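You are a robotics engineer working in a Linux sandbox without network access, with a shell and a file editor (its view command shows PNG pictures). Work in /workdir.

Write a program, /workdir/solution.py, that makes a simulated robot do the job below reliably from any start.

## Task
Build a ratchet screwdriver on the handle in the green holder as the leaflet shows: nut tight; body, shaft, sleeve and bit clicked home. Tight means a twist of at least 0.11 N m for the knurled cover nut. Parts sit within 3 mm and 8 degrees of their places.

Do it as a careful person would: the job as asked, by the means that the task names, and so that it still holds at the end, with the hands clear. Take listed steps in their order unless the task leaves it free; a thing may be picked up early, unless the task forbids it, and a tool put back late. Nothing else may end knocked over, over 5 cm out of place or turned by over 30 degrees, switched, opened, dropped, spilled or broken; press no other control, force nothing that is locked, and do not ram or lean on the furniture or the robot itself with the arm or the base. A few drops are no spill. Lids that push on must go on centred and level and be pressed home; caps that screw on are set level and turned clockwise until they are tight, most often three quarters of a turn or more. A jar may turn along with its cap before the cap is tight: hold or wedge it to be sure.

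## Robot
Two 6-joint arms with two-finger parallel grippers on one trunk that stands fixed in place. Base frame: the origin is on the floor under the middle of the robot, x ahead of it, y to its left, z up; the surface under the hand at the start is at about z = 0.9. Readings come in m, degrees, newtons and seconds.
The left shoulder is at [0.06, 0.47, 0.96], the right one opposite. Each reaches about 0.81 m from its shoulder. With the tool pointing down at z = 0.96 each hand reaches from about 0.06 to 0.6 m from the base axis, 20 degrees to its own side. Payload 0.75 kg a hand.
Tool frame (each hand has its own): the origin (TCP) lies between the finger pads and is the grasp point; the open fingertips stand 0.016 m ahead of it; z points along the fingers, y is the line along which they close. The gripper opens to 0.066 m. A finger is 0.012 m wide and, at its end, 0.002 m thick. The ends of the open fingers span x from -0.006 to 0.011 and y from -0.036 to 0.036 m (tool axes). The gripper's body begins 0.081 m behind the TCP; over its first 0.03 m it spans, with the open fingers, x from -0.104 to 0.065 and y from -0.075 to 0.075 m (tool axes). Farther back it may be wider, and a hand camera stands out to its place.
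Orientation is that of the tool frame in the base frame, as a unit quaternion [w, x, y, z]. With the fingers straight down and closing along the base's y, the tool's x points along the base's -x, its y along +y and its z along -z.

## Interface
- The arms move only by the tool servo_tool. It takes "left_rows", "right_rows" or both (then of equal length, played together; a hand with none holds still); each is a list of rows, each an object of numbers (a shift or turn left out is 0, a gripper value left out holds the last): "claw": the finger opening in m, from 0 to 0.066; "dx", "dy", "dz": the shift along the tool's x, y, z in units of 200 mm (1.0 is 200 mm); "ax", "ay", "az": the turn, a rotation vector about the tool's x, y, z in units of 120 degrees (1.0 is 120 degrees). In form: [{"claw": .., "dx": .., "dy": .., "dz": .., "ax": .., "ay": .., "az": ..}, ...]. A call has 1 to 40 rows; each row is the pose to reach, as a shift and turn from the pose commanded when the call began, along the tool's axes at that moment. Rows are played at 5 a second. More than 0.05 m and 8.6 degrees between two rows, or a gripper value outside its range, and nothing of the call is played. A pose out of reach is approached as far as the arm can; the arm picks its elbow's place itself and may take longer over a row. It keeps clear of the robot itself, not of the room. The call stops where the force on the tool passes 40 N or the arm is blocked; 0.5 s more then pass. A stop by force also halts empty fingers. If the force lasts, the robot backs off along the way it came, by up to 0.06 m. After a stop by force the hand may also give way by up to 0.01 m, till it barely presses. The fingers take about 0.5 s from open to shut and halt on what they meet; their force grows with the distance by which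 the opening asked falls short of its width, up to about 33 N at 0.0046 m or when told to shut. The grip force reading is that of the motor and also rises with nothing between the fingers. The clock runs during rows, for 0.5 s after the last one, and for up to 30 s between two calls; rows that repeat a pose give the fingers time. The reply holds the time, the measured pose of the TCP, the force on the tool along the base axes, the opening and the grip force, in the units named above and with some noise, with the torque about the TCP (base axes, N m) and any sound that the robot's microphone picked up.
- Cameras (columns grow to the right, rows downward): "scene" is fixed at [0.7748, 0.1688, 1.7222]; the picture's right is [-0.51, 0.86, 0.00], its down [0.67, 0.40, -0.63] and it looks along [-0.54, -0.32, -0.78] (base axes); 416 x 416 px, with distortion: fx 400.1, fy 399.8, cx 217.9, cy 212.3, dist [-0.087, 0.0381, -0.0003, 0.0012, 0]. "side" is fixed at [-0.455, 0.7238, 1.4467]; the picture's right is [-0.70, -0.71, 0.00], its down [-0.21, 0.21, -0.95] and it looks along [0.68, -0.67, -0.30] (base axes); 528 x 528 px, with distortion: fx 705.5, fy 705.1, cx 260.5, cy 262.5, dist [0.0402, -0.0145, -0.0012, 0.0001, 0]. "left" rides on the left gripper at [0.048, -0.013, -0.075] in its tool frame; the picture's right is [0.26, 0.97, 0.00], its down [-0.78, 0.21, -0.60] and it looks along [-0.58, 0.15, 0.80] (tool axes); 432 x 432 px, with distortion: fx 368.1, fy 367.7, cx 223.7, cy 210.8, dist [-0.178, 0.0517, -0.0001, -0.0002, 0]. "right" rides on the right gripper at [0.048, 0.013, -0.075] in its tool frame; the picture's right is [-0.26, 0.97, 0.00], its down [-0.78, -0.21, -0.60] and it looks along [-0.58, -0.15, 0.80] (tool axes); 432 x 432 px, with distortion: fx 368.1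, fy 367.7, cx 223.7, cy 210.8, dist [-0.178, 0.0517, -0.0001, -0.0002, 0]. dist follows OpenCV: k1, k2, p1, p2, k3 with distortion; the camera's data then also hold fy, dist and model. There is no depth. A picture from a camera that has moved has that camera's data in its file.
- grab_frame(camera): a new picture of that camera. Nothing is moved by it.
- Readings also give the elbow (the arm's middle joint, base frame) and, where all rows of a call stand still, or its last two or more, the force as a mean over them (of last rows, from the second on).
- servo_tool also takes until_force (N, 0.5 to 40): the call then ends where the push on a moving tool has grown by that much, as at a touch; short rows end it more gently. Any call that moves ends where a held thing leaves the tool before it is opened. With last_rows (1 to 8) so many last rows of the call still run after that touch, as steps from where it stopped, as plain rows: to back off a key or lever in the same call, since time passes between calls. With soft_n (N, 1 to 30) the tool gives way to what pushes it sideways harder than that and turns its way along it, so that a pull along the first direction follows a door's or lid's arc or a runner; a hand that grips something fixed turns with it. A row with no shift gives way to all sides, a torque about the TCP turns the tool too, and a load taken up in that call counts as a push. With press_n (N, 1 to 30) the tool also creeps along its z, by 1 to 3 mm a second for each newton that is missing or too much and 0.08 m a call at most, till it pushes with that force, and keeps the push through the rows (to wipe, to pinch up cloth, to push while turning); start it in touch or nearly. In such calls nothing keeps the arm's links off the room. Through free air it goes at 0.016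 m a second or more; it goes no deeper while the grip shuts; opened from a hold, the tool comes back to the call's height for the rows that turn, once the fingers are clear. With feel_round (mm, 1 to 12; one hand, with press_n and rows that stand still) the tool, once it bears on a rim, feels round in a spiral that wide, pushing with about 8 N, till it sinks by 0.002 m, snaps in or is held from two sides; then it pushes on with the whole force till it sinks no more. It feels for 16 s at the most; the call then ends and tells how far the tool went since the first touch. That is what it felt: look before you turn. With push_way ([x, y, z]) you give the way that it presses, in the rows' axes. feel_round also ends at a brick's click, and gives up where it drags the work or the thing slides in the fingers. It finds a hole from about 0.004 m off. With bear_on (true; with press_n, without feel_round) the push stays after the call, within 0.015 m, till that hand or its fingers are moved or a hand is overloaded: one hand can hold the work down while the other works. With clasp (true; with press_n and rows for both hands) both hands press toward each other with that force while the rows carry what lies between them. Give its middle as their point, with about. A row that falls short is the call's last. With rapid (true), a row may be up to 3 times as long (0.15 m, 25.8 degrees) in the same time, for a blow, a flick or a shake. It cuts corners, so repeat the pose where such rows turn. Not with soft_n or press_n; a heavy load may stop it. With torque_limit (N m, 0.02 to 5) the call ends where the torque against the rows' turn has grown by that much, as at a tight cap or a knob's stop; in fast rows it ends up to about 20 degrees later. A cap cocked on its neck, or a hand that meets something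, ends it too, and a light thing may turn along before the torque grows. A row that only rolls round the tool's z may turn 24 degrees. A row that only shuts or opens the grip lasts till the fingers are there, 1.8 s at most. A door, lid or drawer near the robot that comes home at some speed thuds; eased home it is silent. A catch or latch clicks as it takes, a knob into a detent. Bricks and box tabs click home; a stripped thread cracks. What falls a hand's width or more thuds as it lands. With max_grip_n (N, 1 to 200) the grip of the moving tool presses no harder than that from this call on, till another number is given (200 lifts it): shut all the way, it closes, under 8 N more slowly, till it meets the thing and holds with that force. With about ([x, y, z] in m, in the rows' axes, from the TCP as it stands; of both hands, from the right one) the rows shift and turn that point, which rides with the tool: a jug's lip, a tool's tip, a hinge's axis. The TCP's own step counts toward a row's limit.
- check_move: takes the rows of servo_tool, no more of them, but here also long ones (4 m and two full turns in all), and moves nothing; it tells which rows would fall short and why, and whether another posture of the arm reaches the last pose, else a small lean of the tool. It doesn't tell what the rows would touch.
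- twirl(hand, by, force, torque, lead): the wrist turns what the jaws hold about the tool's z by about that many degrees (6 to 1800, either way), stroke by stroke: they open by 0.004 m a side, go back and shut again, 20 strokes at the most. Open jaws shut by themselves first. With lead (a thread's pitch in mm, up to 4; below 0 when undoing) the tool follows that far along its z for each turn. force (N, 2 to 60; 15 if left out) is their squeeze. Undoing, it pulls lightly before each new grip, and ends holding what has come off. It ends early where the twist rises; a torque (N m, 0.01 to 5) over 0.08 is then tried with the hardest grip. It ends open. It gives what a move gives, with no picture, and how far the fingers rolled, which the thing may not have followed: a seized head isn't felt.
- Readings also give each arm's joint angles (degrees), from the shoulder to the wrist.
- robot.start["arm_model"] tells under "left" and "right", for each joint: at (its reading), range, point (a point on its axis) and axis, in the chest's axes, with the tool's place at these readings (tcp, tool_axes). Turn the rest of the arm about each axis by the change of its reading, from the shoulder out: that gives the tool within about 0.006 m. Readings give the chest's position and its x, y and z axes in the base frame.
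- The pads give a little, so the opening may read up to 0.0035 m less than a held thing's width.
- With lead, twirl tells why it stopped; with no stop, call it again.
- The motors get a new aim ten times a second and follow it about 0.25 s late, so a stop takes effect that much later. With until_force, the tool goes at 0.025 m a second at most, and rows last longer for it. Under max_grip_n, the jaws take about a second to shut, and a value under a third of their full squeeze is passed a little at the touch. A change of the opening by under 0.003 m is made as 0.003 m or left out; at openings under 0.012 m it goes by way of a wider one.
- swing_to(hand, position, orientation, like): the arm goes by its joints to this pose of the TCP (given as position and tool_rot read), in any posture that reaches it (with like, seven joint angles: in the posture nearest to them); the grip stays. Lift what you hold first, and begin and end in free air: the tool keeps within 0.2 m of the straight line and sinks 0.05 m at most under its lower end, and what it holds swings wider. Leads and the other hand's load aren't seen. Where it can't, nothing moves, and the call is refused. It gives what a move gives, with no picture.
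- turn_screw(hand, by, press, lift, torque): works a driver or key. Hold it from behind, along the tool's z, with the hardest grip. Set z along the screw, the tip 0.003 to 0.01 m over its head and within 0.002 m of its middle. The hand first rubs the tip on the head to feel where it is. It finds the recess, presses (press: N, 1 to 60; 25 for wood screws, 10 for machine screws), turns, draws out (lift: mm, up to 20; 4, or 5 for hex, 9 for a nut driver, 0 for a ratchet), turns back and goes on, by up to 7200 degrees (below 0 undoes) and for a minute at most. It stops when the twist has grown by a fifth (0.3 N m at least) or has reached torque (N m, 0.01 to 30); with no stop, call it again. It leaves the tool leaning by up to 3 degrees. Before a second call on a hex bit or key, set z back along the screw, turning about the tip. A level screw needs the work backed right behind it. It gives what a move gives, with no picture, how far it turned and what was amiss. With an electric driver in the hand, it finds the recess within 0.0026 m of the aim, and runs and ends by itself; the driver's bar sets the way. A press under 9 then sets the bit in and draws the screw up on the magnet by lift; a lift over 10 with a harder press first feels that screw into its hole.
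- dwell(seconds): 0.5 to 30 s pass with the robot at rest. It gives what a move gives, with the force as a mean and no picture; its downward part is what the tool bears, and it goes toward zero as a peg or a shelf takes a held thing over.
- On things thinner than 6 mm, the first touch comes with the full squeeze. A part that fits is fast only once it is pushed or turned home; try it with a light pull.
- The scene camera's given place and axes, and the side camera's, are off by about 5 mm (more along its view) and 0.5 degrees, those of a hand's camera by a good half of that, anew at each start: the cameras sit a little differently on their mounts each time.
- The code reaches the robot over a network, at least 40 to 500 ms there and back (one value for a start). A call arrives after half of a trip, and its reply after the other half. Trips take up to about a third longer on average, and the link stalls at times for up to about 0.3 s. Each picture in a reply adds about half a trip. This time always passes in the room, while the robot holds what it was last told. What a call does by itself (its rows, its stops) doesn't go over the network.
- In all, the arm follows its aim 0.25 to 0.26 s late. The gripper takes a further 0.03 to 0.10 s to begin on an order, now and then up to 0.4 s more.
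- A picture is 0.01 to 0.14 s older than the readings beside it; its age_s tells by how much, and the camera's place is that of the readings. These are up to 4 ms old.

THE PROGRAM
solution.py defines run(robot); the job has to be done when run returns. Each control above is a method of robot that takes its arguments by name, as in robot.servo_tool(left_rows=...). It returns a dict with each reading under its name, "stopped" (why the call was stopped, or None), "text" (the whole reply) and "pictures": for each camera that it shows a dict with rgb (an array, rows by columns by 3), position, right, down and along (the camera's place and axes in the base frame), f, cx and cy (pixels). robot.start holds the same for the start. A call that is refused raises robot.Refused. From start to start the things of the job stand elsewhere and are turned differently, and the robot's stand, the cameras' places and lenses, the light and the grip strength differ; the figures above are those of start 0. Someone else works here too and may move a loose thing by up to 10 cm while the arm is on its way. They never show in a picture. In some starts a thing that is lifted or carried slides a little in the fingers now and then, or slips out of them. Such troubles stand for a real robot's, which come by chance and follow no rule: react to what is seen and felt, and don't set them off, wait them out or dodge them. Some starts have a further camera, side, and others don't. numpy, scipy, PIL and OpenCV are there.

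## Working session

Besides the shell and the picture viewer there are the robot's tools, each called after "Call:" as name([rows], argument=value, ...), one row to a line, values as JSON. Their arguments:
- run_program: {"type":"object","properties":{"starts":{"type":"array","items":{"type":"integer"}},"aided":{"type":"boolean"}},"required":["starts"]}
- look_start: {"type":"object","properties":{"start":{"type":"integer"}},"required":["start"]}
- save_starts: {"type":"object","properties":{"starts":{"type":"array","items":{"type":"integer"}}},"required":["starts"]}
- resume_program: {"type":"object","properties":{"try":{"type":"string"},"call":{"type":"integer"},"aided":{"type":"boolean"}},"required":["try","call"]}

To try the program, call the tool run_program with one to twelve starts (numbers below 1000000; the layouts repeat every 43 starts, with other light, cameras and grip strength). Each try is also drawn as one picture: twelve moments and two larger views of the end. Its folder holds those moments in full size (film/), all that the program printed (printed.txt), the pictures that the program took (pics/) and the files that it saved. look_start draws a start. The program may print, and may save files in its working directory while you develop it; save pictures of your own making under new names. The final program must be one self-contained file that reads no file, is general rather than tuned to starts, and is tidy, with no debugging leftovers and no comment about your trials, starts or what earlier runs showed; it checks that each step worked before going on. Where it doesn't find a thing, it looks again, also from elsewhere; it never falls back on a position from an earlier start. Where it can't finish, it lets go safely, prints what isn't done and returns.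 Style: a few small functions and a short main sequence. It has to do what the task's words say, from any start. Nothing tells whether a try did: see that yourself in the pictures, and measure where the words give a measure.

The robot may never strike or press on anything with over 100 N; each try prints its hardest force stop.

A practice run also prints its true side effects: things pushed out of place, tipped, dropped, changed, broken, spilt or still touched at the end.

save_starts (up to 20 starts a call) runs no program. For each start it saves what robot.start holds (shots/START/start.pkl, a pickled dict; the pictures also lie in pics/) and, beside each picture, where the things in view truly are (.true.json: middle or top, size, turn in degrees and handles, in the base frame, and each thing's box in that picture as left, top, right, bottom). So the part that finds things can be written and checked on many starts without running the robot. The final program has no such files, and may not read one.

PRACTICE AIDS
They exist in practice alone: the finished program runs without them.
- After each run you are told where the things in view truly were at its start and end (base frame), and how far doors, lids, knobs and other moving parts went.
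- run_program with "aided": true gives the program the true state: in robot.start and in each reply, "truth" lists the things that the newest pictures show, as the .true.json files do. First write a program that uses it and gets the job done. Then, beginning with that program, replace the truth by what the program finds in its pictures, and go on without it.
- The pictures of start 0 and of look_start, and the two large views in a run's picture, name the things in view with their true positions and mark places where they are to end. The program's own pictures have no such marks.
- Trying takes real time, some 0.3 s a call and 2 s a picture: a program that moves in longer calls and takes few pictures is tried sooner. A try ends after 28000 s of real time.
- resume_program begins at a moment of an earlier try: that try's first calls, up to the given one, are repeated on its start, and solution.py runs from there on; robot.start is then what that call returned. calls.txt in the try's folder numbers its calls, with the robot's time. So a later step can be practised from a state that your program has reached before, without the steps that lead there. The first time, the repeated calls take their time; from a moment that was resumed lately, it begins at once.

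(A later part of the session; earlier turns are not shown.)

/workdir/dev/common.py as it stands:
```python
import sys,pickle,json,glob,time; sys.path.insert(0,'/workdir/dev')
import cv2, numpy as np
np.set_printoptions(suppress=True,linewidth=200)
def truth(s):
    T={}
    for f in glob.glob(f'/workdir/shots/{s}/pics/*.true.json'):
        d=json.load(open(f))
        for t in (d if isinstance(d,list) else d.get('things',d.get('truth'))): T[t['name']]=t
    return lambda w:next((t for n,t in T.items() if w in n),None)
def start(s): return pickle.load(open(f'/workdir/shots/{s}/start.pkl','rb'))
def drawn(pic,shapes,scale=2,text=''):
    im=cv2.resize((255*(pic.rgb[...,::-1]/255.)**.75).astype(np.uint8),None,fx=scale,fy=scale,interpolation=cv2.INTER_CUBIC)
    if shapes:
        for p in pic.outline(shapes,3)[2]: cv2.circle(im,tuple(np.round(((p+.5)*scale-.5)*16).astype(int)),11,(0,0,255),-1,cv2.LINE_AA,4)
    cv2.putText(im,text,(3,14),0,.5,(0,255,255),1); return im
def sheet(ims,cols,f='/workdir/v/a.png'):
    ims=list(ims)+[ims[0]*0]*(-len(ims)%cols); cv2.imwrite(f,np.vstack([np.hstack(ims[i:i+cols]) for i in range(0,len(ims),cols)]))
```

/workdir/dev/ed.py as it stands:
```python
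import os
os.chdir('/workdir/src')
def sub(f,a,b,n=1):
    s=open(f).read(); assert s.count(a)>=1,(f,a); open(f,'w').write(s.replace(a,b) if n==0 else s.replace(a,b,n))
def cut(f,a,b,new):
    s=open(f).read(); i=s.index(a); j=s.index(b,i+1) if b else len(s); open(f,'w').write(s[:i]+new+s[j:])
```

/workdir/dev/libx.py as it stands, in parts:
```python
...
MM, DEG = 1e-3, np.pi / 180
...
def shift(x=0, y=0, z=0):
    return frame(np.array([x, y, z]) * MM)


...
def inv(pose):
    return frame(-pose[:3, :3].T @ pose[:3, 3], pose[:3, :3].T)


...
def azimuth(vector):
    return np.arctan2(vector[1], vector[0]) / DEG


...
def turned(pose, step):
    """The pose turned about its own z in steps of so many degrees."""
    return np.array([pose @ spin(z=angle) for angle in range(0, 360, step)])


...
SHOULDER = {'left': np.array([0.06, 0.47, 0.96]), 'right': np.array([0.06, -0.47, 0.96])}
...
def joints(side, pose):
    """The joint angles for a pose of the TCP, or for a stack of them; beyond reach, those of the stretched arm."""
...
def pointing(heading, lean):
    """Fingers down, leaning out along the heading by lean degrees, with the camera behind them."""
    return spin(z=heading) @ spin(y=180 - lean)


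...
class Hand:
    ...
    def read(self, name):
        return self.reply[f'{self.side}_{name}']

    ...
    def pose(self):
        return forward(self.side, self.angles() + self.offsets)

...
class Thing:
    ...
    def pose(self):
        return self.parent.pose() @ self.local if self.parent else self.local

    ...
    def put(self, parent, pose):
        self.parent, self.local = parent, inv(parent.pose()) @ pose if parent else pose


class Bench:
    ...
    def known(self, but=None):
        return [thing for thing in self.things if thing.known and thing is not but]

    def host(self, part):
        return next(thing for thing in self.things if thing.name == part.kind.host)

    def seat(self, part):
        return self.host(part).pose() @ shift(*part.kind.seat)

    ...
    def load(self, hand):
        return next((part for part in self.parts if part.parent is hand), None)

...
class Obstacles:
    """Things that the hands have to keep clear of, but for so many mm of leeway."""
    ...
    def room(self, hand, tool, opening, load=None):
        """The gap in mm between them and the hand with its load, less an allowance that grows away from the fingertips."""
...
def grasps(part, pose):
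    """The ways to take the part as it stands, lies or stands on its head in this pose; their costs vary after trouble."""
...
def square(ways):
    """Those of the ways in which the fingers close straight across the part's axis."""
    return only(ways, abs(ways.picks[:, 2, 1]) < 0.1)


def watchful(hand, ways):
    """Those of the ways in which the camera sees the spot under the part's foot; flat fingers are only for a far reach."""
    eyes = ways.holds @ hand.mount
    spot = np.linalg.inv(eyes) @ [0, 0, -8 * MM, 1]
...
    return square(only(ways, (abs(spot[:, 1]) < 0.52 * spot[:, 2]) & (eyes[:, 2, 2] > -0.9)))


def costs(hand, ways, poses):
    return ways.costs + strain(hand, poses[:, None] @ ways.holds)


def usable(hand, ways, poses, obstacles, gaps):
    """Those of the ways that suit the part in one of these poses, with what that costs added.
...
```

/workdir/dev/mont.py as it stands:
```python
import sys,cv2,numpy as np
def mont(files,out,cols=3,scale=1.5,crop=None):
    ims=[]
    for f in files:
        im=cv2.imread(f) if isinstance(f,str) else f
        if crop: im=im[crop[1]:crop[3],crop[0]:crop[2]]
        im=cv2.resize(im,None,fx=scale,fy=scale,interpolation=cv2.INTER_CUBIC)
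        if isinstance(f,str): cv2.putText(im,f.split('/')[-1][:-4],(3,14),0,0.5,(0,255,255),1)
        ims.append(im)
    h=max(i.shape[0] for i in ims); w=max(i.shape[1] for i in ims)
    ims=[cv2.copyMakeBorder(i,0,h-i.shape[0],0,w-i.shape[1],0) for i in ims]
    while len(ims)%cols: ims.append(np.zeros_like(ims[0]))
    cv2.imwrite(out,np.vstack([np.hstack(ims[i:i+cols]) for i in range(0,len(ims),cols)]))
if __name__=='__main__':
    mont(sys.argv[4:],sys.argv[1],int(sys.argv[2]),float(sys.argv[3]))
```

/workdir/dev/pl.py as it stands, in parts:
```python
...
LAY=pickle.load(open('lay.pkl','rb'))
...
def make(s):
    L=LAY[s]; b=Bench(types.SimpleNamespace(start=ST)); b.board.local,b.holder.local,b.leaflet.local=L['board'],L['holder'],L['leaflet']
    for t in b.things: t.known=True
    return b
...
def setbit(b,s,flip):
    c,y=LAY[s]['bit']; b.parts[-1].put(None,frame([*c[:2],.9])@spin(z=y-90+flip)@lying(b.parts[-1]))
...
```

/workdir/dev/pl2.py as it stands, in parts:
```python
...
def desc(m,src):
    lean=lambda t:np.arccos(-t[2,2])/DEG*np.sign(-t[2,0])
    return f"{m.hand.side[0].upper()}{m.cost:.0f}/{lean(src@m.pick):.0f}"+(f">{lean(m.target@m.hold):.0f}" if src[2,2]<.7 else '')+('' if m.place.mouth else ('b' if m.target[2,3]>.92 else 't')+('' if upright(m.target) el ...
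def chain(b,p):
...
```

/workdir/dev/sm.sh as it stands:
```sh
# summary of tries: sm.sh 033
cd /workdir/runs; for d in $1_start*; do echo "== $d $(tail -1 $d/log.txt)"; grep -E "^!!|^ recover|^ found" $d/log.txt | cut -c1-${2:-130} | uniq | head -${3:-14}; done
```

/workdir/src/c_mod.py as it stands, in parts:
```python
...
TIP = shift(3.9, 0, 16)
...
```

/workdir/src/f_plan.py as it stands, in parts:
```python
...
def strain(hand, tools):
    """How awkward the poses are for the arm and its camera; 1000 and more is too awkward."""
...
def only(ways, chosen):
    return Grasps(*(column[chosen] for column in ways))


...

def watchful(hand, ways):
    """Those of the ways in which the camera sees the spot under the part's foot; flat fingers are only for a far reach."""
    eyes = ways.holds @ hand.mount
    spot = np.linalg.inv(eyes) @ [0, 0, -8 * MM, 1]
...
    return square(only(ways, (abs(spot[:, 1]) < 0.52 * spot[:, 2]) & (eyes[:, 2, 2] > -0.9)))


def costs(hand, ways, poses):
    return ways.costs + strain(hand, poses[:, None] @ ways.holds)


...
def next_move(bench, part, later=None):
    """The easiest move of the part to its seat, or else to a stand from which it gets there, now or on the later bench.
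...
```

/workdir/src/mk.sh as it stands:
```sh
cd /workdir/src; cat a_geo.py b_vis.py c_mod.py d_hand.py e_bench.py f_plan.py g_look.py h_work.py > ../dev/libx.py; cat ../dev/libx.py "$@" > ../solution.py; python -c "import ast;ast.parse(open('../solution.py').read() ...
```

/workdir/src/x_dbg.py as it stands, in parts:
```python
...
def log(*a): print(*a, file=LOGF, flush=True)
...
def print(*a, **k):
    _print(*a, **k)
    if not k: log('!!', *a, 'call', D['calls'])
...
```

```bash
cd /workdir; sh dev/sm.sh 050 120 10 | grep -v "^ recover"; for s in 88 96 99 114 119; do f=runs/050_start$s/log.txt; echo "== $s"; awk '/^MOUNT magnet/{on=1} /^DONE magnet/{print; on=0} on' $f | tail -5 | cut -c1-140; done
```

```text
== 050_start100 END calls 790 real 1611
 found [ 0.51  -0.095  0.903] T 
== 050_start107 END calls 826 real 1659
 found [ 0.27  -0.021  0.903] T 
== 050_start114 END calls 825 real 1559
 found [ 0.318 -0.08   0.903] T 
== 050_start119 END calls 1445 real 2551
 found [ 0.392 -0.003  0.903] T 
!! the shaft is not where it was call 630
 found [0.468 0.196 0.913] T 
!! the magnet does not go in call 1194
 found [ 0.359 -0.049  0.9  ] T 
== 050_start123 END calls 973 real 1840
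 found [0.521 0.115 0.903] T 
!! the shaft is not where it was call 580
 found [0.48  0.144 0.913] T 
!! the hands find no way to take the bit to its place call 823
 found [0.52  0.119 0.903] T 
 found [ 0.383 -0.128  0.9  ] T 
== 050_start88 END calls 766 real 1691
 found [ 0.485 -0.292  0.903] T 
!! the gear is not where it was call 246
 found [ 0.428 -0.322  1.022] T 
!! the hand can not get there as it holds the part call 605
 found [ 0.336 -0.298  0.903] T 
== 050_start91 END calls 925 real 1784
 found [ 0.467 -0.036  0.903] T 
!! the bit is not where it was call 34
 found [ 0.396 -0.017  0.903] T 
!! the nut is not where it was call 476
 found [0.387 0.032 0.925] T 
== 050_start93 END calls 832 real 1721
 found [ 0.335 -0.06   0.903] T 
!! the bush is not where it was call 112
 found [0.499 0.133 0.925] T 
== 050_start94 END calls 875 real 1796
 found [ 0.4   -0.095  0.903] T 
 found [0.336 0.016 0.903] T 
== 050_start96 END calls 1029 real 2324
!! the bit is not to be seen call 100
!! the bit is not to be seen call 176
 found [0.477 0.13  0.903] T 
== 050_start97 END calls 767 real 1632
 found [ 0.459 -0.166  0.903] T 
== 050_start99 END calls 871 real 1735
 found [0.265 0.044 0.903] T 
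!! stopped in row 11 (right hand): the held thing left the tool; the commanded pose is now the measured one call 88
 found [ 0.311 -0.071  0.9  ] T 
== 88
     sink [-1.4 -0.4 1.4 0.5 -0.9 -0.0] F[-3.0, -0.2, 2.9] w4.6 3 True
   look 153 r d0.9 [0.2 0.2 -0.2 -0.1 0.0 -0.0] 0.60 shaft:0.56 magnet:0.62 [-0.0 0.0 0.0 0.0 0.0 0.0] T 
  release [-0.3 0.3 4.2 0.2 -0.5 -0.1] F[-3.0, -0.2, 2.9] w4.6
   look 154 r d1.0 [-0.3 -0.4 0.1 0.0 -0.0 -0.0] 0.61  magnet:0.53 [0.0 -0.0 -0.2 0.1 0.2 0.0] T 
DONE magnet yaw -4 T 
== 96
     sink [0.6 0.7 0.7 0.2 -0.3 0.0] F[4.4, 4.9, 7.5] w4.7 3 True
   look 573 r d0.9 [-0.4 -0.3 0.0 0.0 0.1 0.0] 0.73 shaft:0.65 magnet:-1.00 [-0.0 0.0 0.0 0.0 -0.0 0.1] T 
  release [-0.2 0.3 3.7 0.3 -0.4 -0.0] F[4.4, 4.9, 7.5] w4.7
   look 574 r d0.9 [0.3 0.2 0.4 0.0 -0.1 -0.1] 0.71  magnet:0.47 [-0.2 0.2 0.5 -0.2 -0.2 0.0] T 
DONE magnet yaw -30 T 
== 99
     sink [0.8 1.6 1.3 0.7 -0.8 0.1] F[3.7, 5.2, 9.0] w4.8 4 True
   look 172 r d0.9 [0.2 -0.2 0.2 0.0 -0.2 0.1] 0.72 shaft:0.68 magnet:-1.00 [-0.0 -0.0 -0.0 -0.0 -0.2 -0.0] T 
  release [-0.3 0.1 4.5 1.3 -1.6 0.2] F[3.7, 5.2, 9.0] w4.8
   look 173 r d0.9 [-0.1 0.2 0.5 -0.0 0.1 0.0] 0.73  magnet:0.60 [0.0 -0.1 0.4 0.3 -0.0 -0.0] T 
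DONE magnet yaw -30 T 
== 114
     sink [0.2 -0.4 0.7 0.0 -0.1 -0.2] F[-0.7, -1.6, -1.8] w4.6 2 True
   look 128 r d0.8 [0.0 -0.4 0.3 -0.0 -0.1 -0.0] 0.70 shaft:0.67 magnet:-1.00 [-0.0 0.0 -0.0 0.0 0.0 0.0] T 
  release [-0.1 0.2 4.1 -0.3 -0.3 -0.2] F[-0.7, -1.6, -1.8] w4.6
   look 129 r d0.9 [-0.3 0.0 -0.1 0.0 0.1 -0.0] 0.72  magnet:0.64 [-0.0 0.0 0.3 -0.1 -0.1 -0.0] T 
DONE magnet yaw -29 T 
== 119
   look 251 r d0.5 [0.0 0.0 -0.0 0.0 -0.0 -0.0] 0.70 shaft:0.51 magnet:0.64 [-0.1 0.0 0.1 0.0 -0.5 0.1] T 
    among 43 45 40 26 59 45 36 34 34 63 42 57 26 0 35 33 [-0.2 0.3 0.9 0.3 6.9 1.2] yaw -32
  release [-0.6 0.4 5.1 -3.3 2.3 -1.1] F[5.0, 5.0, 8.3] w4.6
   look 252 r d1.0 [0.7 0.5 0.9 -0.0 -0.1 -0.1] 0.68  magnet:0.58 [0.1 -0.1 0.2 0.2 0.1 0.0] T 
DONE magnet yaw -31 T 
```

```bash
cd /workdir/runs; f=050_start119/log.txt; n=$(grep -n "magnet does not go in" $f | head -1 | cut -d: -f1); m=$(grep -n "plan magnet" $f | awk -F: -v n=$n '$1<n{x=$1} END{print x}'); sed -n "${m},${n}p" $f | grep -E "plan|enter|sink|picked" | cut -c1-130; sed -n "$((m+4)),$((m+16))p" $f | cut -c1-140; grep -E "glance" 050_start96/log.txt | cut -c1-50 | awk '$3>0.5' | head -30 | paste - - 
```

```text
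 plan magnet right cost 50 lean 35 35 w6 to shaft up [0.422, -0.062, 1.106] [62, 29, 81, -7, 35, 11] [50, 15, 63, -4, 67, 7] 0s
  picked F[1.6, 4.6, -1.0] w4.7
     enter [0.9 0.9 -0.7 -0.6 1.1 0.4] F[0.8, 2.1, 2.8] w4.7 6 None
     sink [0.9 0.4 5.7 1.0 -1.0 -0.1] F[1.1, 0.8, 5.6] w4.7 3 False
     enter [3.1 2.1 1.9 0.3 0.0 0.2] F[-0.4, 0.2, 3.0] w4.7 8 None
     enter [1.3 0.6 0.5 0.5 0.2 0.2] F[-1.6, -2.1, -1.5] w4.7 10 None
     sink [1.3 -0.1 6.7 1.0 -1.1 -0.1] F[1.0, -0.9, 6.0] w4.7 3 False
     enter [0.6 0.8 0.6 0.6 -0.1 0.3] F[-3.0, -2.7, -1.2] w4.7 12 None
     sink [1.2 0.7 6.6 1.2 -1.0 -0.1] F[1.0, 1.3, 8.4] w4.7 3 False
     enter [2.1 1.7 3.0 0.4 -0.4 0.1] F[0.3, 0.5, 4.4] w4.7 5 None
     enter [1.5 2.1 -0.0 0.5 -0.4 0.2] F[0.5, 2.6, 4.5] w4.7 5 None
     sink [1.5 0.8 6.1 1.1 -1.1 0.1] F[4.2, 5.7, 12.0] w4.7 3 False
     enter [0.2 0.2 1.0 -0.2 -0.0 -0.2] F[0.2, 0.3, 2.4] w4.7 6 None
     sink [0.8 0.2 7.2 1.1 -0.9 0.1] F[2.5, 2.6, 8.8] w4.7 3 False
     enter [3.0 1.2 3.3 0.7 -0.9 0.6] F[-0.9, 0.1, 4.6] w4.7 8 None
     enter [1.0 1.3 -0.1 0.1 -0.2 0.4] F[-2.4, -2.1, 0.4] w4.7 14 None
     sink [1.4 0.7 6.0 1.1 -1.2 -0.3] F[3.8, 3.7, 10.3] w4.7 3 False
     enter [2.7 2.9 2.6 0.2 -0.4 -0.4] F[0.3, 1.1, 4.6] w4.7 11 None
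     enter [2.6 1.3 -0.4 0.0 -0.5 -0.1] F[3.6, 2.1, 4.1] w4.7 6 None
     sink [0.9 2.1 5.4 1.3 -1.1 -0.1] F[1.0, 1.3, 7.3] w4.7 3 False
     enter [3.5 0.9 2.9 0.6 -1.2 -0.5] F[0.1, 0.1, 3.9] w4.7 5 None
     enter [1.3 -0.8 2.2 -0.5 -0.1 0.4] F[0.0, -0.3, 2.7] w4.7 7 None
  picked F[1.6, 4.6, -1.0] w4.7
   route magnet 3 [-12. -20. 237.] [0. 0. 0.] 2s
   look 195 r d4.0 [-0.6 0.9 -0.0 -0.2 0.3 -0.1] 0.68 shaft:0.54 magnet:0.60 [-0.3 0.0 -0.4 0.0 -0.6 0.0] T 
   look 196 r d0.8 [-0.2 -0.1 -0.6 0.0 0.0 -0.0] 0.68 shaft:0.58 magnet:0.52 [0.1 -0.0 -0.1 -0.0 0.1 -0.0] T 
     enter [0.9 0.9 -0.7 -0.6 1.1 0.4] F[0.8, 2.1, 2.8] w4.7 6 None
     sink [0.9 0.4 5.7 1.0 -1.0 -0.1] F[1.1, 0.8, 5.6] w4.7 3 False
   look 197 r d0.9 [-0.2 -0.3 0.2 -0.1 -0.1 0.1] 0.67/0.69 shaft:0.59 magnet:0.37 [0.2 0.0 -0.1 0.0 0.3 0.0] T 
   look 198 r d0.5 [-0.0 -0.0 -0.0 -0.0 0.0 -0.0] 0.70 shaft:0.59 magnet:0.54 [0.2 0.0 -0.5 0.0 -0.2 0.0] T 
    among 44 49 0 0 30 43 54 29 29 53 39 37 21 39 43 23 [1.4 0.0 -1.5 0.0 11.4 0.1] yaw -32
   route magnet 3 [ 0.  0. 21.] [0. 0. 0.] 0s
   look 199 r d1.5 [0.2 0.6 0.7 -0.1 0.2 0.0] 0.67 shaft:0.50 magnet:0.60 [0.0 0.0 -0.2 0.0 -0.2 0.1] T 
   look 200 r d0.5 [-0.0 -0.0 0.0 -0.0 0.0 -0.0] 0.68 shaft:0.51 magnet:0.61 [0.1 0.0 -0.1 0.0 -0.2 0.1] T 
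    among 59 [0.1 0.0 -0.3 0.1 -0.4 0.2] yaw -32
  glance bit 0.64 [0.442, 0.298, 0.942] T 	  glance bit 0.52 [0.35, 0.327, 0.903] T 
  glance bit 0.75 [0.478, 0.146, 0.903] T 	  glance bit 0.70 [0.478, 0.147, 0.903] T 
  glance bit 0.56 [0.354, 0.327, 0.903] T 	  glance bit 0.61 [0.464, 0.052, 0.928] T 
  glance bit 0.64 [0.298, 0.169, 0.903] T 	  glance bit 0.76 [0.478, 0.146, 0.903] T 
  glance bit 0.66 [0.478, 0.147, 0.903] T 	  glance bit 0.51 [0.463, 0.077, 0.928] T 
  glance bit 0.68 [0.46, 0.307, 0.928] T 	  glance bit 0.55 [0.461, 0.324, 0.903] T 
  glance bit 0.59 [0.463, 0.051, 0.928] T 	  glance bit 0.54 [0.446, -0.165, 0.903] T 
  glance bit 0.60 [0.474, 0.229, 0.917] T 	  glance bit 0.64 [0.445, 0.138, 0.942] T 
  glance bit 0.53 [0.409, -0.164, 0.903] T 	  glance bit 0.76 [0.476, 0.146, 0.903] T 
  glance bit 0.70 [0.478, 0.147, 0.903] T 	
```

```bash
cd /workdir; cat src/a_geo.py | sed -n 1,120p; cat dev/pl.py; ls shots/34/pics; ls runs | grep -E "start(34|77)$"
```

```text
"""Builds the ratchet screwdriver on the handle in the green holder.

Poses are 4x4 matrices in the base frame, in metres; the sizes of things are in millimetres.
"""
from collections import namedtuple
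from contextlib import suppress
from copy import copy
from itertools import combinations, product

import cv2
import numpy as np
from scipy.spatial import ConvexHull
from scipy.spatial.transform import Rotation

MM, DEG = 1e-3, np.pi / 180
UNITS = np.repeat([MM, DEG], 3)
TABLE = 0.9


class Mishap(Exception):
    """A step that has not worked."""


def require(condition, trouble):
    if not condition:
        raise Mishap(trouble)


# ---------------------------------------------------------------- poses

def turn(vector):
    return cv2.Rodrigues(np.asarray(vector, float))[0]


def frame(place=(0, 0, 0), axes=np.eye(3)):
    pose = np.eye(4)
    pose[:3, :3], pose[:3, 3] = axes, place
    return pose


def shift(x=0, y=0, z=0):
    return frame(np.array([x, y, z]) * MM)


def spin(x=0, y=0, z=0):
    return frame(axes=turn(np.array([x, y, z]) * DEG))


def inv(pose):
    return frame(-pose[:3, :3].T @ pose[:3, 3], pose[:3, :3].T)


def apply(pose, points):
    return points @ pose[:3, :3].T + pose[:3, 3]


def nudged(pose, change):
    """The pose shifted and turned about its own origin by a 6-vector in its parent's axes."""
    return frame(pose[:3, 3] + change[:3], turn(change[3:]) @ pose[:3, :3])


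def change(start, end):
    return np.r_[end[:3, 3] - start[:3, 3], Rotation.from_matrix(end[:3, :3] @ start[:3, :3].T).as_rotvec()]


def between(start, end, step, angle):
    """Poses along the straight way from start to end, at most step mm and angle degrees apart."""
    whole = change(start, end)
    count = int(max(np.linalg.norm(whole[:3]) / (step * MM), np.linalg.norm(whole[3:]) / (angle * DEG))) + 1
    return [nudged(start, whole * (k + 1) / count) for k in range(count)]


def azimuth(vector):
    return np.arctan2(vector[1], vector[0]) / DEG


def upright(pose):
    return pose[2, 2] > 0.7


def turned(pose, step):
    """The pose turned about its own z in steps of so many degrees."""
    return np.array([pose @ spin(z=angle) for angle in range(0, 360, step)])


def grid(xs, ys, step, z=TABLE):
    return np.array([*product(np.arange(*xs, step * MM), np.arange(*ys, step * MM), [z])])


# ---------------------------------------------------------------- the arms' kinematics

SHOULDER = {'left': np.array([0.06, 0.47, 0.96]), 'right': np.array([0.06, -0.47, 0.96])}
UPPER_ARM, FOREARM, WRIST_TO_TCP, ELBOW_BEND = 0.3059, 0.3, 0.1997, 11.25 * DEG
RANGES = np.array([[-170, -100, 15, -170, 0, -166], [170, 66, 173, 170, 122, 166]]) * DEG
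MIRROR = -1, 1, 1, -1, 1, -1  # the signs of the left arm's own readings


def forward(side, q):
    waist = turn([0, 0, q[0]])
    upper, fore = waist @ turn([0, q[1] + ELBOW_BEND, 0]), waist @ turn([0, q[1] + q[2], 0])
    axes = fore @ turn([0, 0, q[3]]) @ turn([0, q[4], 0]) @ turn([0, 0, q[5]])
    return frame(SHOULDER[side] + upper[:, 2] * UPPER_ARM + fore[:, 2] * FOREARM + axes[:, 2] * WRIST_TO_TCP, axes)


def joints(side, pose):
    """The joint angles for a pose of the TCP, or for a stack of them; beyond reach, those of the stretched arm."""
    x, y, z = (pose[..., :3, 3] - pose[..., :3, 2] * WRIST_TO_TCP - SHOULDER[side]).T
    elbow = np.arccos(np.clip((x * x + y * y + z * z - UPPER_ARM ** 2 - FOREARM ** 2) / (2 * UPPER_ARM * FOREARM), -1, 1))
    waist = np.arctan2(y, x)
    upper = np.arctan2(np.hypot(x, y), z) - np.arctan2(FOREARM * np.sin(elbow), UPPER_ARM + FOREARM * np.cos(elbow))
    cw, sw, cf, sf = np.cos(waist), np.sin(waist), np.cos(upper + elbow), np.sin(upper + elbow)
    fore = np.array([[cw * cf, sw * cf, -sf], [-sw, cw, 0 * cw], [cw * sf, sw * sf, cf]])
    w = np.einsum('ij...,kj...->ik...', fore, pose[..., :3, :3].T.copy())
    return np.array([waist, upper - ELBOW_BEND, elbow + ELBOW_BEND,
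                     np.arctan2(w[1, 2], w[0, 2]), np.arccos(np.clip(w[2, 2], -1, 1)), np.arctan2(w[2, 1], -w[2, 0])]).T


def pointing(heading, lean):
    """Fingers down, leaning out along the heading by lean degrees, with the camera behind them."""
    return spin(z=heading) @ spin(y=180 - lean)
from common import *; from libx import *
import types
Hand.mount_error=lambda s:np.zeros(6)
LAY=pickle.load(open('lay.pkl','rb'))
for s in (24,37):
    G=pickle.load(open(f'/workdir/runs/029_start{s}/g.pkl','rb')); T={t['name']:t for g in G for t in g[5]}
    B=T['beige parts board']; LAY[s]['board']=frame([*B['centre'][:2],.925])@spin(z=B['yaw']+90); b=T.get('new cross-head bit'); LAY[s]['bit']=LAY[s]['bit'] or b and (b['centre'],b['yaw'])
LAY[34]["holder"]=frame([.596,-.069,.9])@spin(z=45); LAY[34]["leaflet"]=frame([.804,.011,.9])@spin(z=41)
ST=start(0)
def make(s):
    L=LAY[s]; b=Bench(types.SimpleNamespace(start=ST)); b.board.local,b.holder.local,b.leaflet.local=L['board'],L['holder'],L['leaflet']
    for t in b.things: t.known=True
    return b
def desc(m,src):
    lean=lambda t:np.arccos(-t[2,2])/DEG*np.sign(-t[2,0])
    return f"{m.hand.side[0].upper()}{m.cost:.0f}/{lean(src@m.grasp):.0f}"+(f">{lean(m.target@m.grasp):.0f}" if src[2,2]<.7 else '')+('' if m.place.mouth else 'b' if m.place.parent else 't')+('E' if m.width==25 else '')
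def chain(b,p):
    out=[]
    for k in range(4):
        try: m=next_move(b,p)
        except Mishap: out.append('NONE'); break
        out.append(desc(m,p.pose())); p.put(m.place.parent,m.target)
        if p.parent is b.host(p): break
    p.parent,p.local=b.host(p),shift(*p.kind.seat)
    return ','.join(out)
def early(b):
    p=b.parts[-1]
    try:
        m=next_move(b.finished(p),p)
        if m.cost<120: return 'late'
    except Mishap: pass
    try: m=next_move(b,p,b.finished(p))
    except Mishap: return 'NONE'
    d=desc(m,p.pose())
    if not m.place.mouth: p.put(m.place.parent,m.target)
    return d
def setbit(b,s,flip):
    c,y=LAY[s]['bit']; b.parts[-1].put(None,frame([*c[:2],.9])@spin(z=y-90+flip)@lying(b.parts[-1]))
if __name__=='__main__':
  for s in map(int,sys.argv[1:]):
    if LAY[s]['board'] is None or LAY[s]['bit'] is None: continue
    b=make(s); t0=time.time(); setbit(b,s,180); e=[early(b)]; setbit(b,s,0); e+=[early(b)]; line=[chain(b,p) for p in b.parts]+e
    print(s,' '.join(line[:10]),'|',*line[10:],'%.0fs'%(time.time()-t0),flush=True)
000_left.json
000_left.png
000_left.true.json
000_right.json
000_right.png
000_right.true.json
000_scene.json
000_scene.png
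000_scene.true.json
000_side.json
000_side.png
000_side.true.json
038_start34
```

```bash
cd /workdir; python dev/mont.py v/a.png 2 1.5 shots/34/pics/000_scene.png shots/34/pics/000_left.png; cd dev; python - <<'E'
from pl import *
print(LAY[34])
for s in sorted(LAY):
    l=LAY[s]
    try:
        b=make(s); h=b.holder.pose(); print(s, h[:2,3].round(3), round(azimuth(h[:,0])), '%.3f'%np.linalg.norm((h[:3,3]-SHOULDER['right'])[:2]), end=' | ')
    except Exception as e: print(s,'?',end=' | ')
E
```

```text
{'holder': array([[ 0.70710678, -0.70710678,  0.        ,  0.596     ],
       [ 0.70710678,  0.70710678,  0.        , -0.069     ],
       [ 0.        ,  0.        ,  1.        ,  0.9       ],
       [ 0.        ,  0.        ,  0.        ,  1.        ]]), 'leaflet': array([[ 0.75470958, -0.65605903,  0.        ,  0.804     ],
       [ 0.65605903,  0.75470958,  0.        ,  0.011     ],
       [ 0.        ,  0.        ,  1.        ,  0.9       ],
       [ 0.        ,  0.        ,  0.        ,  1.        ]]), 'board': array([[ 0.69465837, -0.7193398 ,  0.        ,  0.396     ],
       [ 0.7193398 ,  0.69465837,  0.        ,  0.137     ],
       [ 0.        ,  0.        ,  1.        ,  0.925     ],
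       [ 0.        ,  0.        ,  0.        ,  1.        ]]), 'bit': ([0.404, -0.03, 0.903], 150.0)}
0 [ 0.37  -0.174] 0 0.428 | 1 [ 0.423 -0.22 ] 0 0.441 | 2 [ 0.423 -0.32 ] 0 0.393 | 3 [ 0.373 -0.17 ] 0 0.434 | 4 [ 0.373 -0.22 ] 0 0.401 | 5 [ 0.429 -0.12 ] 0 0.508 | 6 [ 0.423 -0.22 ] 0 0.441 | 7 [ 0.423 -0.22 ] 0 0.441 | 8 [ 0.424 -0.174] 0 0.469 | 9 [ 0.423 -0.22 ] 0 0.441 | 10 [ 0.424 -0.114] 0 0.509 | 11 [ 0.423 -0.22 ] 0 0.441 | 12 [ 0.423 -0.22 ] 0 0.441 | 13 [ 0.382 -0.156] 3 0.449 | 14 [ 0.423 -0.22 ] 0 0.441 | 15 [ 0.423 -0.22 ] 0 0.441 | 16 [ 0.418 -0.18 ] 2 0.461 | 17 [ 0.37  -0.157] 1 0.441 | 18 [ 0.423 -0.22 ] 0 0.441 | 19 [ 0.423 -0.22 ] 0 0.441 | 20 [ 0.423 -0.27 ] 0 0.414 | 21 [ 0.373 -0.17 ] 0 0.434 | 22 [ 0.423 -0.22 ] 0 0.441 | 23 [ 0.423 -0.22 ] 0 0.441 | 24 [ 0.358 -0.084] 0 0.488 | 25 [ 0.483 -0.115] 0 0.553 | 26 [ 0.376 -0.185] 1 0.425 | 27 [ 0.373 -0.17 ] 0 0.434 | 28 [ 0.37 -0.18] 0 0.425 | 29 [ 0.436 -0.054] -18 0.561 | 30 [ 0.423 -0.27 ] 0 0.414 | 31 [ 0.423 -0.22 ] 0 0.441 | 32 [ 0.376 -0.162] 0 0.441 | 33 [ 0.429 -0.073] -1 0.543 | 34 [ 0.596 -0.069] 45 0.669 | 35 [ 0.376 -0.174] 1 0.433 | 36 [ 0.37  -0.168] 1 0.433 | 37 [ 0.46  -0.132] 0 0.524 | 38 [ 0.376 -0.162] 0 0.441 | 39 [ 0.376 -0.131] -1 0.463 | 
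```

View /workdir/v/a.png

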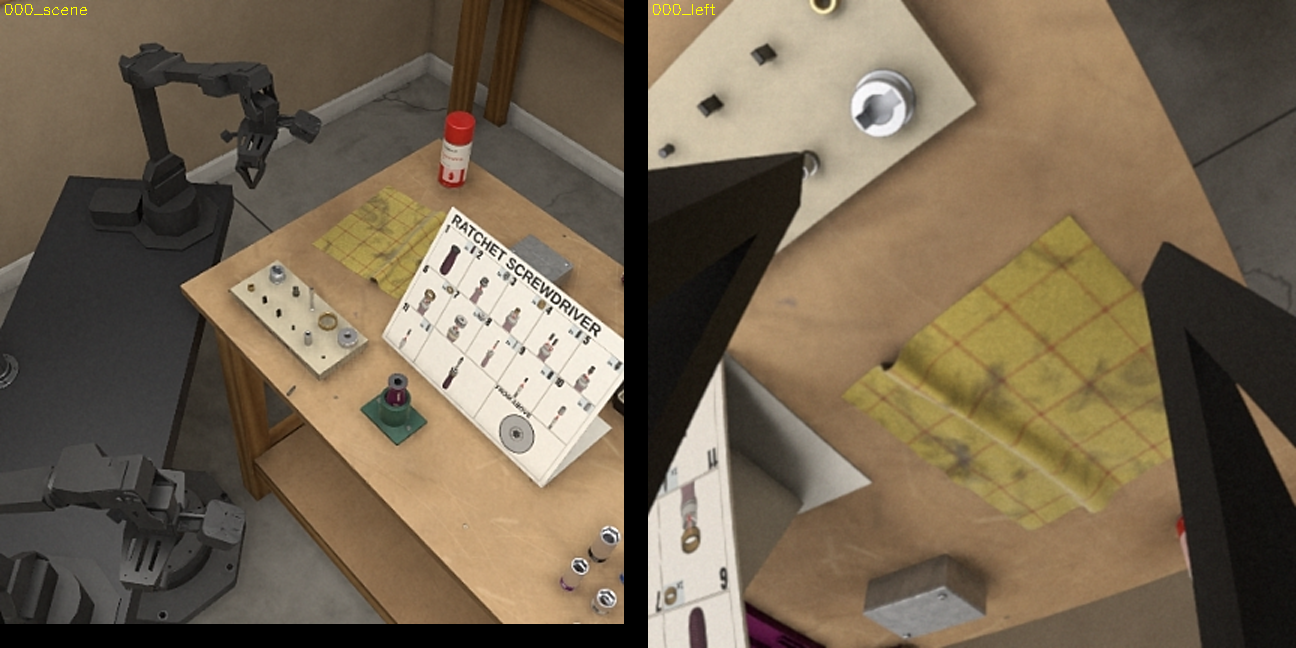

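```bash
cd /workdir/dev; timeout 550 python pl2.py all 34 2>&1 | cut -c1-400; cat > t34.py <<'E'
from pl import *
b=make(34); setbit(b,34,0); R=b.right
lean=lambda t:np.arccos(-t[...,2,2])/DEG*np.sign(-t[...,2,0])
for p in b.parts:
    then=Obstacles(b.known(but=p)); seat=turned(b.seat(p),p.kind.symmetry)
    g=grasps(p,np.eye(4)); w=watchful(R,g)
    last=usable(R,w,shift(z=p.kind.depth)@seat,then,[6]); allw=usable(R,square(g),shift(z=p.kind.depth)@seat,then,[6])
    f=lambda u:{int(round(l)):int(u.costs[np.round(lean(u.holds))==round(l)].min()) for l in np.unique(np.round(lean(u.holds)))}
    print(p.name,'watchful',f(last),'any',f(allw),flush=True)
    p.parent,p.local=b.host(p),shift(*p.kind.seat)
E
python t34.py
```

```text
34 NONE R333/50 R336/55 R336/50 R355/55 R334/50 R346/50 NONE R356/60 R354/60 | late1000/1000 NONE 79s
body watchful {} any {-50: 32, -45: 47, 45: 45, 50: 39, 55: 36, 60: 46}
bush watchful {45: 308, 50: 294, 55: 292, 60: 297} any {-50: 35, -45: 61, 45: 58, 50: 44, 55: 42, 60: 47}
pawl 1 watchful {45: 311, 50: 298, 55: 294, 60: 300} any {45: 61, 50: 48, 55: 44, 60: 50}
pawl 2 watchful {45: 319, 50: 300, 55: 296, 60: 298} any {45: 69, 50: 50, 55: 46, 60: 48}
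gear watchful {45: 313, 50: 294, 55: 290} any {-50: 38, -45: 74, 45: 63, 50: 44, 55: 40, 60: 42}
collar watchful {45: 293, 50: 288, 55: 286, 60: 296} any {-50: 30, -45: 42, 45: 43, 50: 38, 55: 36, 60: 46}
nut watchful {45: 306, 50: 292, 55: 289, 60: 295} any {-50: 35, -45: 61, 45: 56, 50: 42, 55: 39, 60: 45}
shaft watchful {} any {-50: 53, 50: 52, 55: 45, 60: 42}
magnet watchful {55: 323, 60: 306} any {55: 73, 60: 56}
sleeve watchful {55: 326, 60: 304} any {55: 76, 60: 54}
bit watchful {} any {}
```

```bash
cd /workdir/dev; cat > t34b.py <<'E'
from pl import *
b=make(34); R=b.right
for lean in (20,35,45,50,55,60):
    row=[]
    for h in (8,12,18,20,22,24,26,28,32):
        hold=shift(z=h)@pointing(0,lean)@inv(TIP@shift(x=min(4.5,lean/10)))
        s=inv(hold@R.mount)@[0,0,-8e-3,1]; row.append('%.2f'%(s[1]/s[2]))
    print(lean,row, 'cam z rel. site %.0f'%((hold@R.mount)[2,3]/MM-32))
E
python t34b.py; grep -E "^!!|plan|MOUNT" ../runs/038_start34/log.txt | cut -c1-140 | head -8
```

```text
20 ['-0.29', '-0.32', '-0.35', '-0.36', '-0.37', '-0.38', '-0.40', '-0.41', '-0.43'] cam z rel. site 70
35 ['-0.33', '-0.37', '-0.41', '-0.43', '-0.44', '-0.46', '-0.47', '-0.48', '-0.51'] cam z rel. site 51
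45 ['-0.36', '-0.40', '-0.45', '-0.47', '-0.48', '-0.50', '-0.52', '-0.54', '-0.57'] cam z rel. site 36
50 ['-0.37', '-0.40', '-0.46', '-0.48', '-0.50', '-0.52', '-0.54', '-0.56', '-0.59'] cam z rel. site 28
55 ['-0.37', '-0.41', '-0.47', '-0.49', '-0.51', '-0.53', '-0.55', '-0.57', '-0.61'] cam z rel. site 19
60 ['-0.37', '-0.42', '-0.48', '-0.50', '-0.52', '-0.55', '-0.57', '-0.59', '-0.63'] cam z rel. site 11
!! the bit is not to be seen call 133
!! the bit is not to be seen call 226
!! the bit is not to be seen call 351
 plan none
 plan none
```

```bash
cd /workdir/src; cp -r /workdir/src /workdir/bak/src_050; PYTHONPATH=../dev python - <<'E'
from ed import *
cut('f_plan.py', 'def watchful(', 'def costs(', '''def watchful(hand, ways):
    """Those of the ways in which the camera sees the spot under the part's foot; flat fingers are only for a far reach."""
    eyes, flat = ways.holds @ hand.mount, ways.holds[:, 2, 2] > -0.8
    spot = np.linalg.inv(eyes) @ [0, 0, -8 * MM, 1]
    in_view = abs(spot[:, 1]) < (0.52 + 0.08 * flat) * spot[:, 2]
    return square(only(ways._replace(costs=ways.costs + 250 * flat), in_view & (eyes[:, 2, 2] > -0.9)))


''')
E
sh mk.sh x_dbg.py; cd ../dev; cat > t34c.py <<'E'
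from pl2 import *
b=make(34); setbit(b,34,0); R=b.right
for p in b.parts[:-1]:
    if p.name in('body','shaft','sleeve','gear'): print(p.name,chain2(b,p) if 0 else '',end='')
    m=next_move(b,p); print(p.name, m.hand and desc(m,p.pose()), m.hand and round(azimuth(m.target[:,0])),flush=True)
    p.put(b.host(p), m.target if m.hand and m.place.parent is b.host(p) else b.seat(p))
p=b.parts[-1]; then=Obstacles(b.known(but=p)); seat=turned(b.seat(p),60)
g=square(grasps(p,np.eye(4))); T=(shift(z=6)@seat)[:,None]@g.holds; s=strain(R,T); k=np.unravel_index(s.argmin(),s.shape); print(s.min(), joints('right',shift(z=25)@T[k])/DEG, then.room(R,T[k],12))
print(chain(b,p))
E
python t34c.py
```

```text
body body L374/10b 60
bush R333/50 15
pawl 1 R336/55 45
pawl 2 R336/50 45
gear gear R352/60 45
collar R334/50 45
nut R346/50 15
shaft shaft R364/50 45
magnet R356/60 45
sleeve sleeve R354/60 45
1096.8827590790033 [ 44.52764999  36.43847612  31.59805979 -29.79047675  59.21311128  32.14424712] 4.322106907916123
NONE
```

```bash
cd /workdir/runs; for s in 119 123 91 88 97; do echo "== $s"; grep stroke 050_start$s/log.txt | cut -d']' -f1 | cut -c10- | paste -s | cut -c1-330; done; python - <<'E'
import pickle,numpy as np
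for s in (119,123,91,88,97):
    L=open(f'/workdir/runs/050_start{s}/log.txt').read().split('\n'); k=[i for i,l in enumerate(L) if 'stroke' in l][1]; n=int(L[k-1].split()[1])
    S=pickle.load(open(f'/workdir/runs/050_start{s}/shots.pkl','rb')); p=[x for x in S if x[0]==n][0][3]; print(s, round(np.degrees(np.arccos(-p[2,2]))),end='; ')
E
```

```text
== 119
[0.08 0.14 0.02 0.05	[-0.01  0.03 -0.04  0.03	[-0.05  0.02 -0.04  0.05	[-0.06  0.07 -0.05  0.12	[ 0.12  0.04 -0.04 -0.03	[ 0.06  0.04 -0.01  0.  	[-0.02 -0.06 -0.06 -0.07	[ 0.09  0.05 -0.07 -0.02	[-0.04 -0.09 -0.15 -0.08	[0.02 0.09 0.34 0.21
== 123
[-0.03 -0.04 -0.09 -0.03	[ 0.03 -0.03 -0.08 -0.12	[-0.05 -0.08 -0.08 -0.15	[-0.07 -0.09 -0.1  -0.13	[-0.   -0.06 -0.14 -0.23	[-0.04 -0.08 -0.12 -0.17	[ 0.   -0.07 -0.25 -0.25	[-0.05 -0.15 -0.2  -0.14	[ 0.03 -0.05 -0.14 -0.02	[0.27 0.17
== 91
[-0.    0.04  0.02  0.14	[0.01 0.01 0.06 0.07	[-0.    0.08  0.1   0.07	[-0.02  0.09  0.1   0.04	[-0.    0.04  0.05  0.15	[-0.02  0.06  0.04  0.08	[0.05 0.02 0.04 0.04	[-0.01  0.01  0.03 -0.06	[-0.04  0.04  0.07  0.23	[0.16 0.33 0.24
== 88
[ 0.02 -0.04  0.03  0.11	[0.01 0.   0.07 0.02	[0.02 0.05 0.04 0.01	[0.01 0.03 0.04 0.06	[-0.01  0.04  0.03  0.09	[0.04 0.02 0.05 0.1 	[-0.05  0.02  0.05 -0.01	[ 0.   -0.02  0.02  0.04	[-0.01 -0.02  0.03  0.08	[0.24 0.27
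== 97
[-0.04  0.    0.    0.02	[ 0.   -0.01  0.06  0.02	[ 0.03  0.06 -0.02  0.05	[ 0.03  0.01  0.01 -0.04	[0.02 0.04 0.04 0.08	[-0.01  0.01  0.03 -0.  	[0.01 0.06 0.03 0.02	[ 0.02  0.02  0.02 -0.01	[-0.    0.01 -0.02  0.02	[0.01 0.05 0.1  0.32	[0.32 0.38
119 41; 123 35; 91 25; 88 10; 97 10; 
```

```bash
cd /workdir; ls; ls src bak; diff -r src bak/src_050; wc -l src/*.py
```

```text
bak
dev
old
pics
runs
shots
solution.py
src
start0
v
bak:
src_034
src_037
src_039
src_044
src_049
src_050

src:
a_geo.py
b_vis.py
c_mod.py
d_hand.py
e_bench.py
f_plan.py
g_look.py
h_work.py
mk.sh
res.sh
x_arg.py
x_bit.py
x_dbg.py
x_drop.py
x_exp.py
x_res.py
diff -r src/f_plan.py bak/src_050/f_plan.py
76c76
<     eyes, flat = ways.holds @ hand.mount, ways.holds[:, 2, 2] > -0.8
---
>     eyes = ways.holds @ hand.mount
78,79c78,79
<     in_view = abs(spot[:, 1]) < (0.52 + 0.08 * flat) * spot[:, 2]
<     return square(only(ways._replace(costs=ways.costs + 250 * flat), in_view & (eyes[:, 2, 2] > -0.9)))
---
>     ways = ways._replace(costs=ways.costs + 250 * (ways.holds[:, 2, 2] > -0.8))
>     return square(only(ways, (abs(spot[:, 1]) < 0.52 * spot[:, 2]) & (eyes[:, 2, 2] > -0.9)))
  120 src/a_geo.py
  291 src/b_vis.py
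   93 src/c_mod.py
  202 src/d_hand.py
  124 src/e_bench.py
  216 src/f_plan.py
  301 src/g_look.py
  331 src/h_work.py
    1 src/x_arg.py
   10 src/x_bit.py
  135 src/x_dbg.py
   17 src/x_drop.py
   30 src/x_exp.py
   11 src/x_res.py
 1882 total
```

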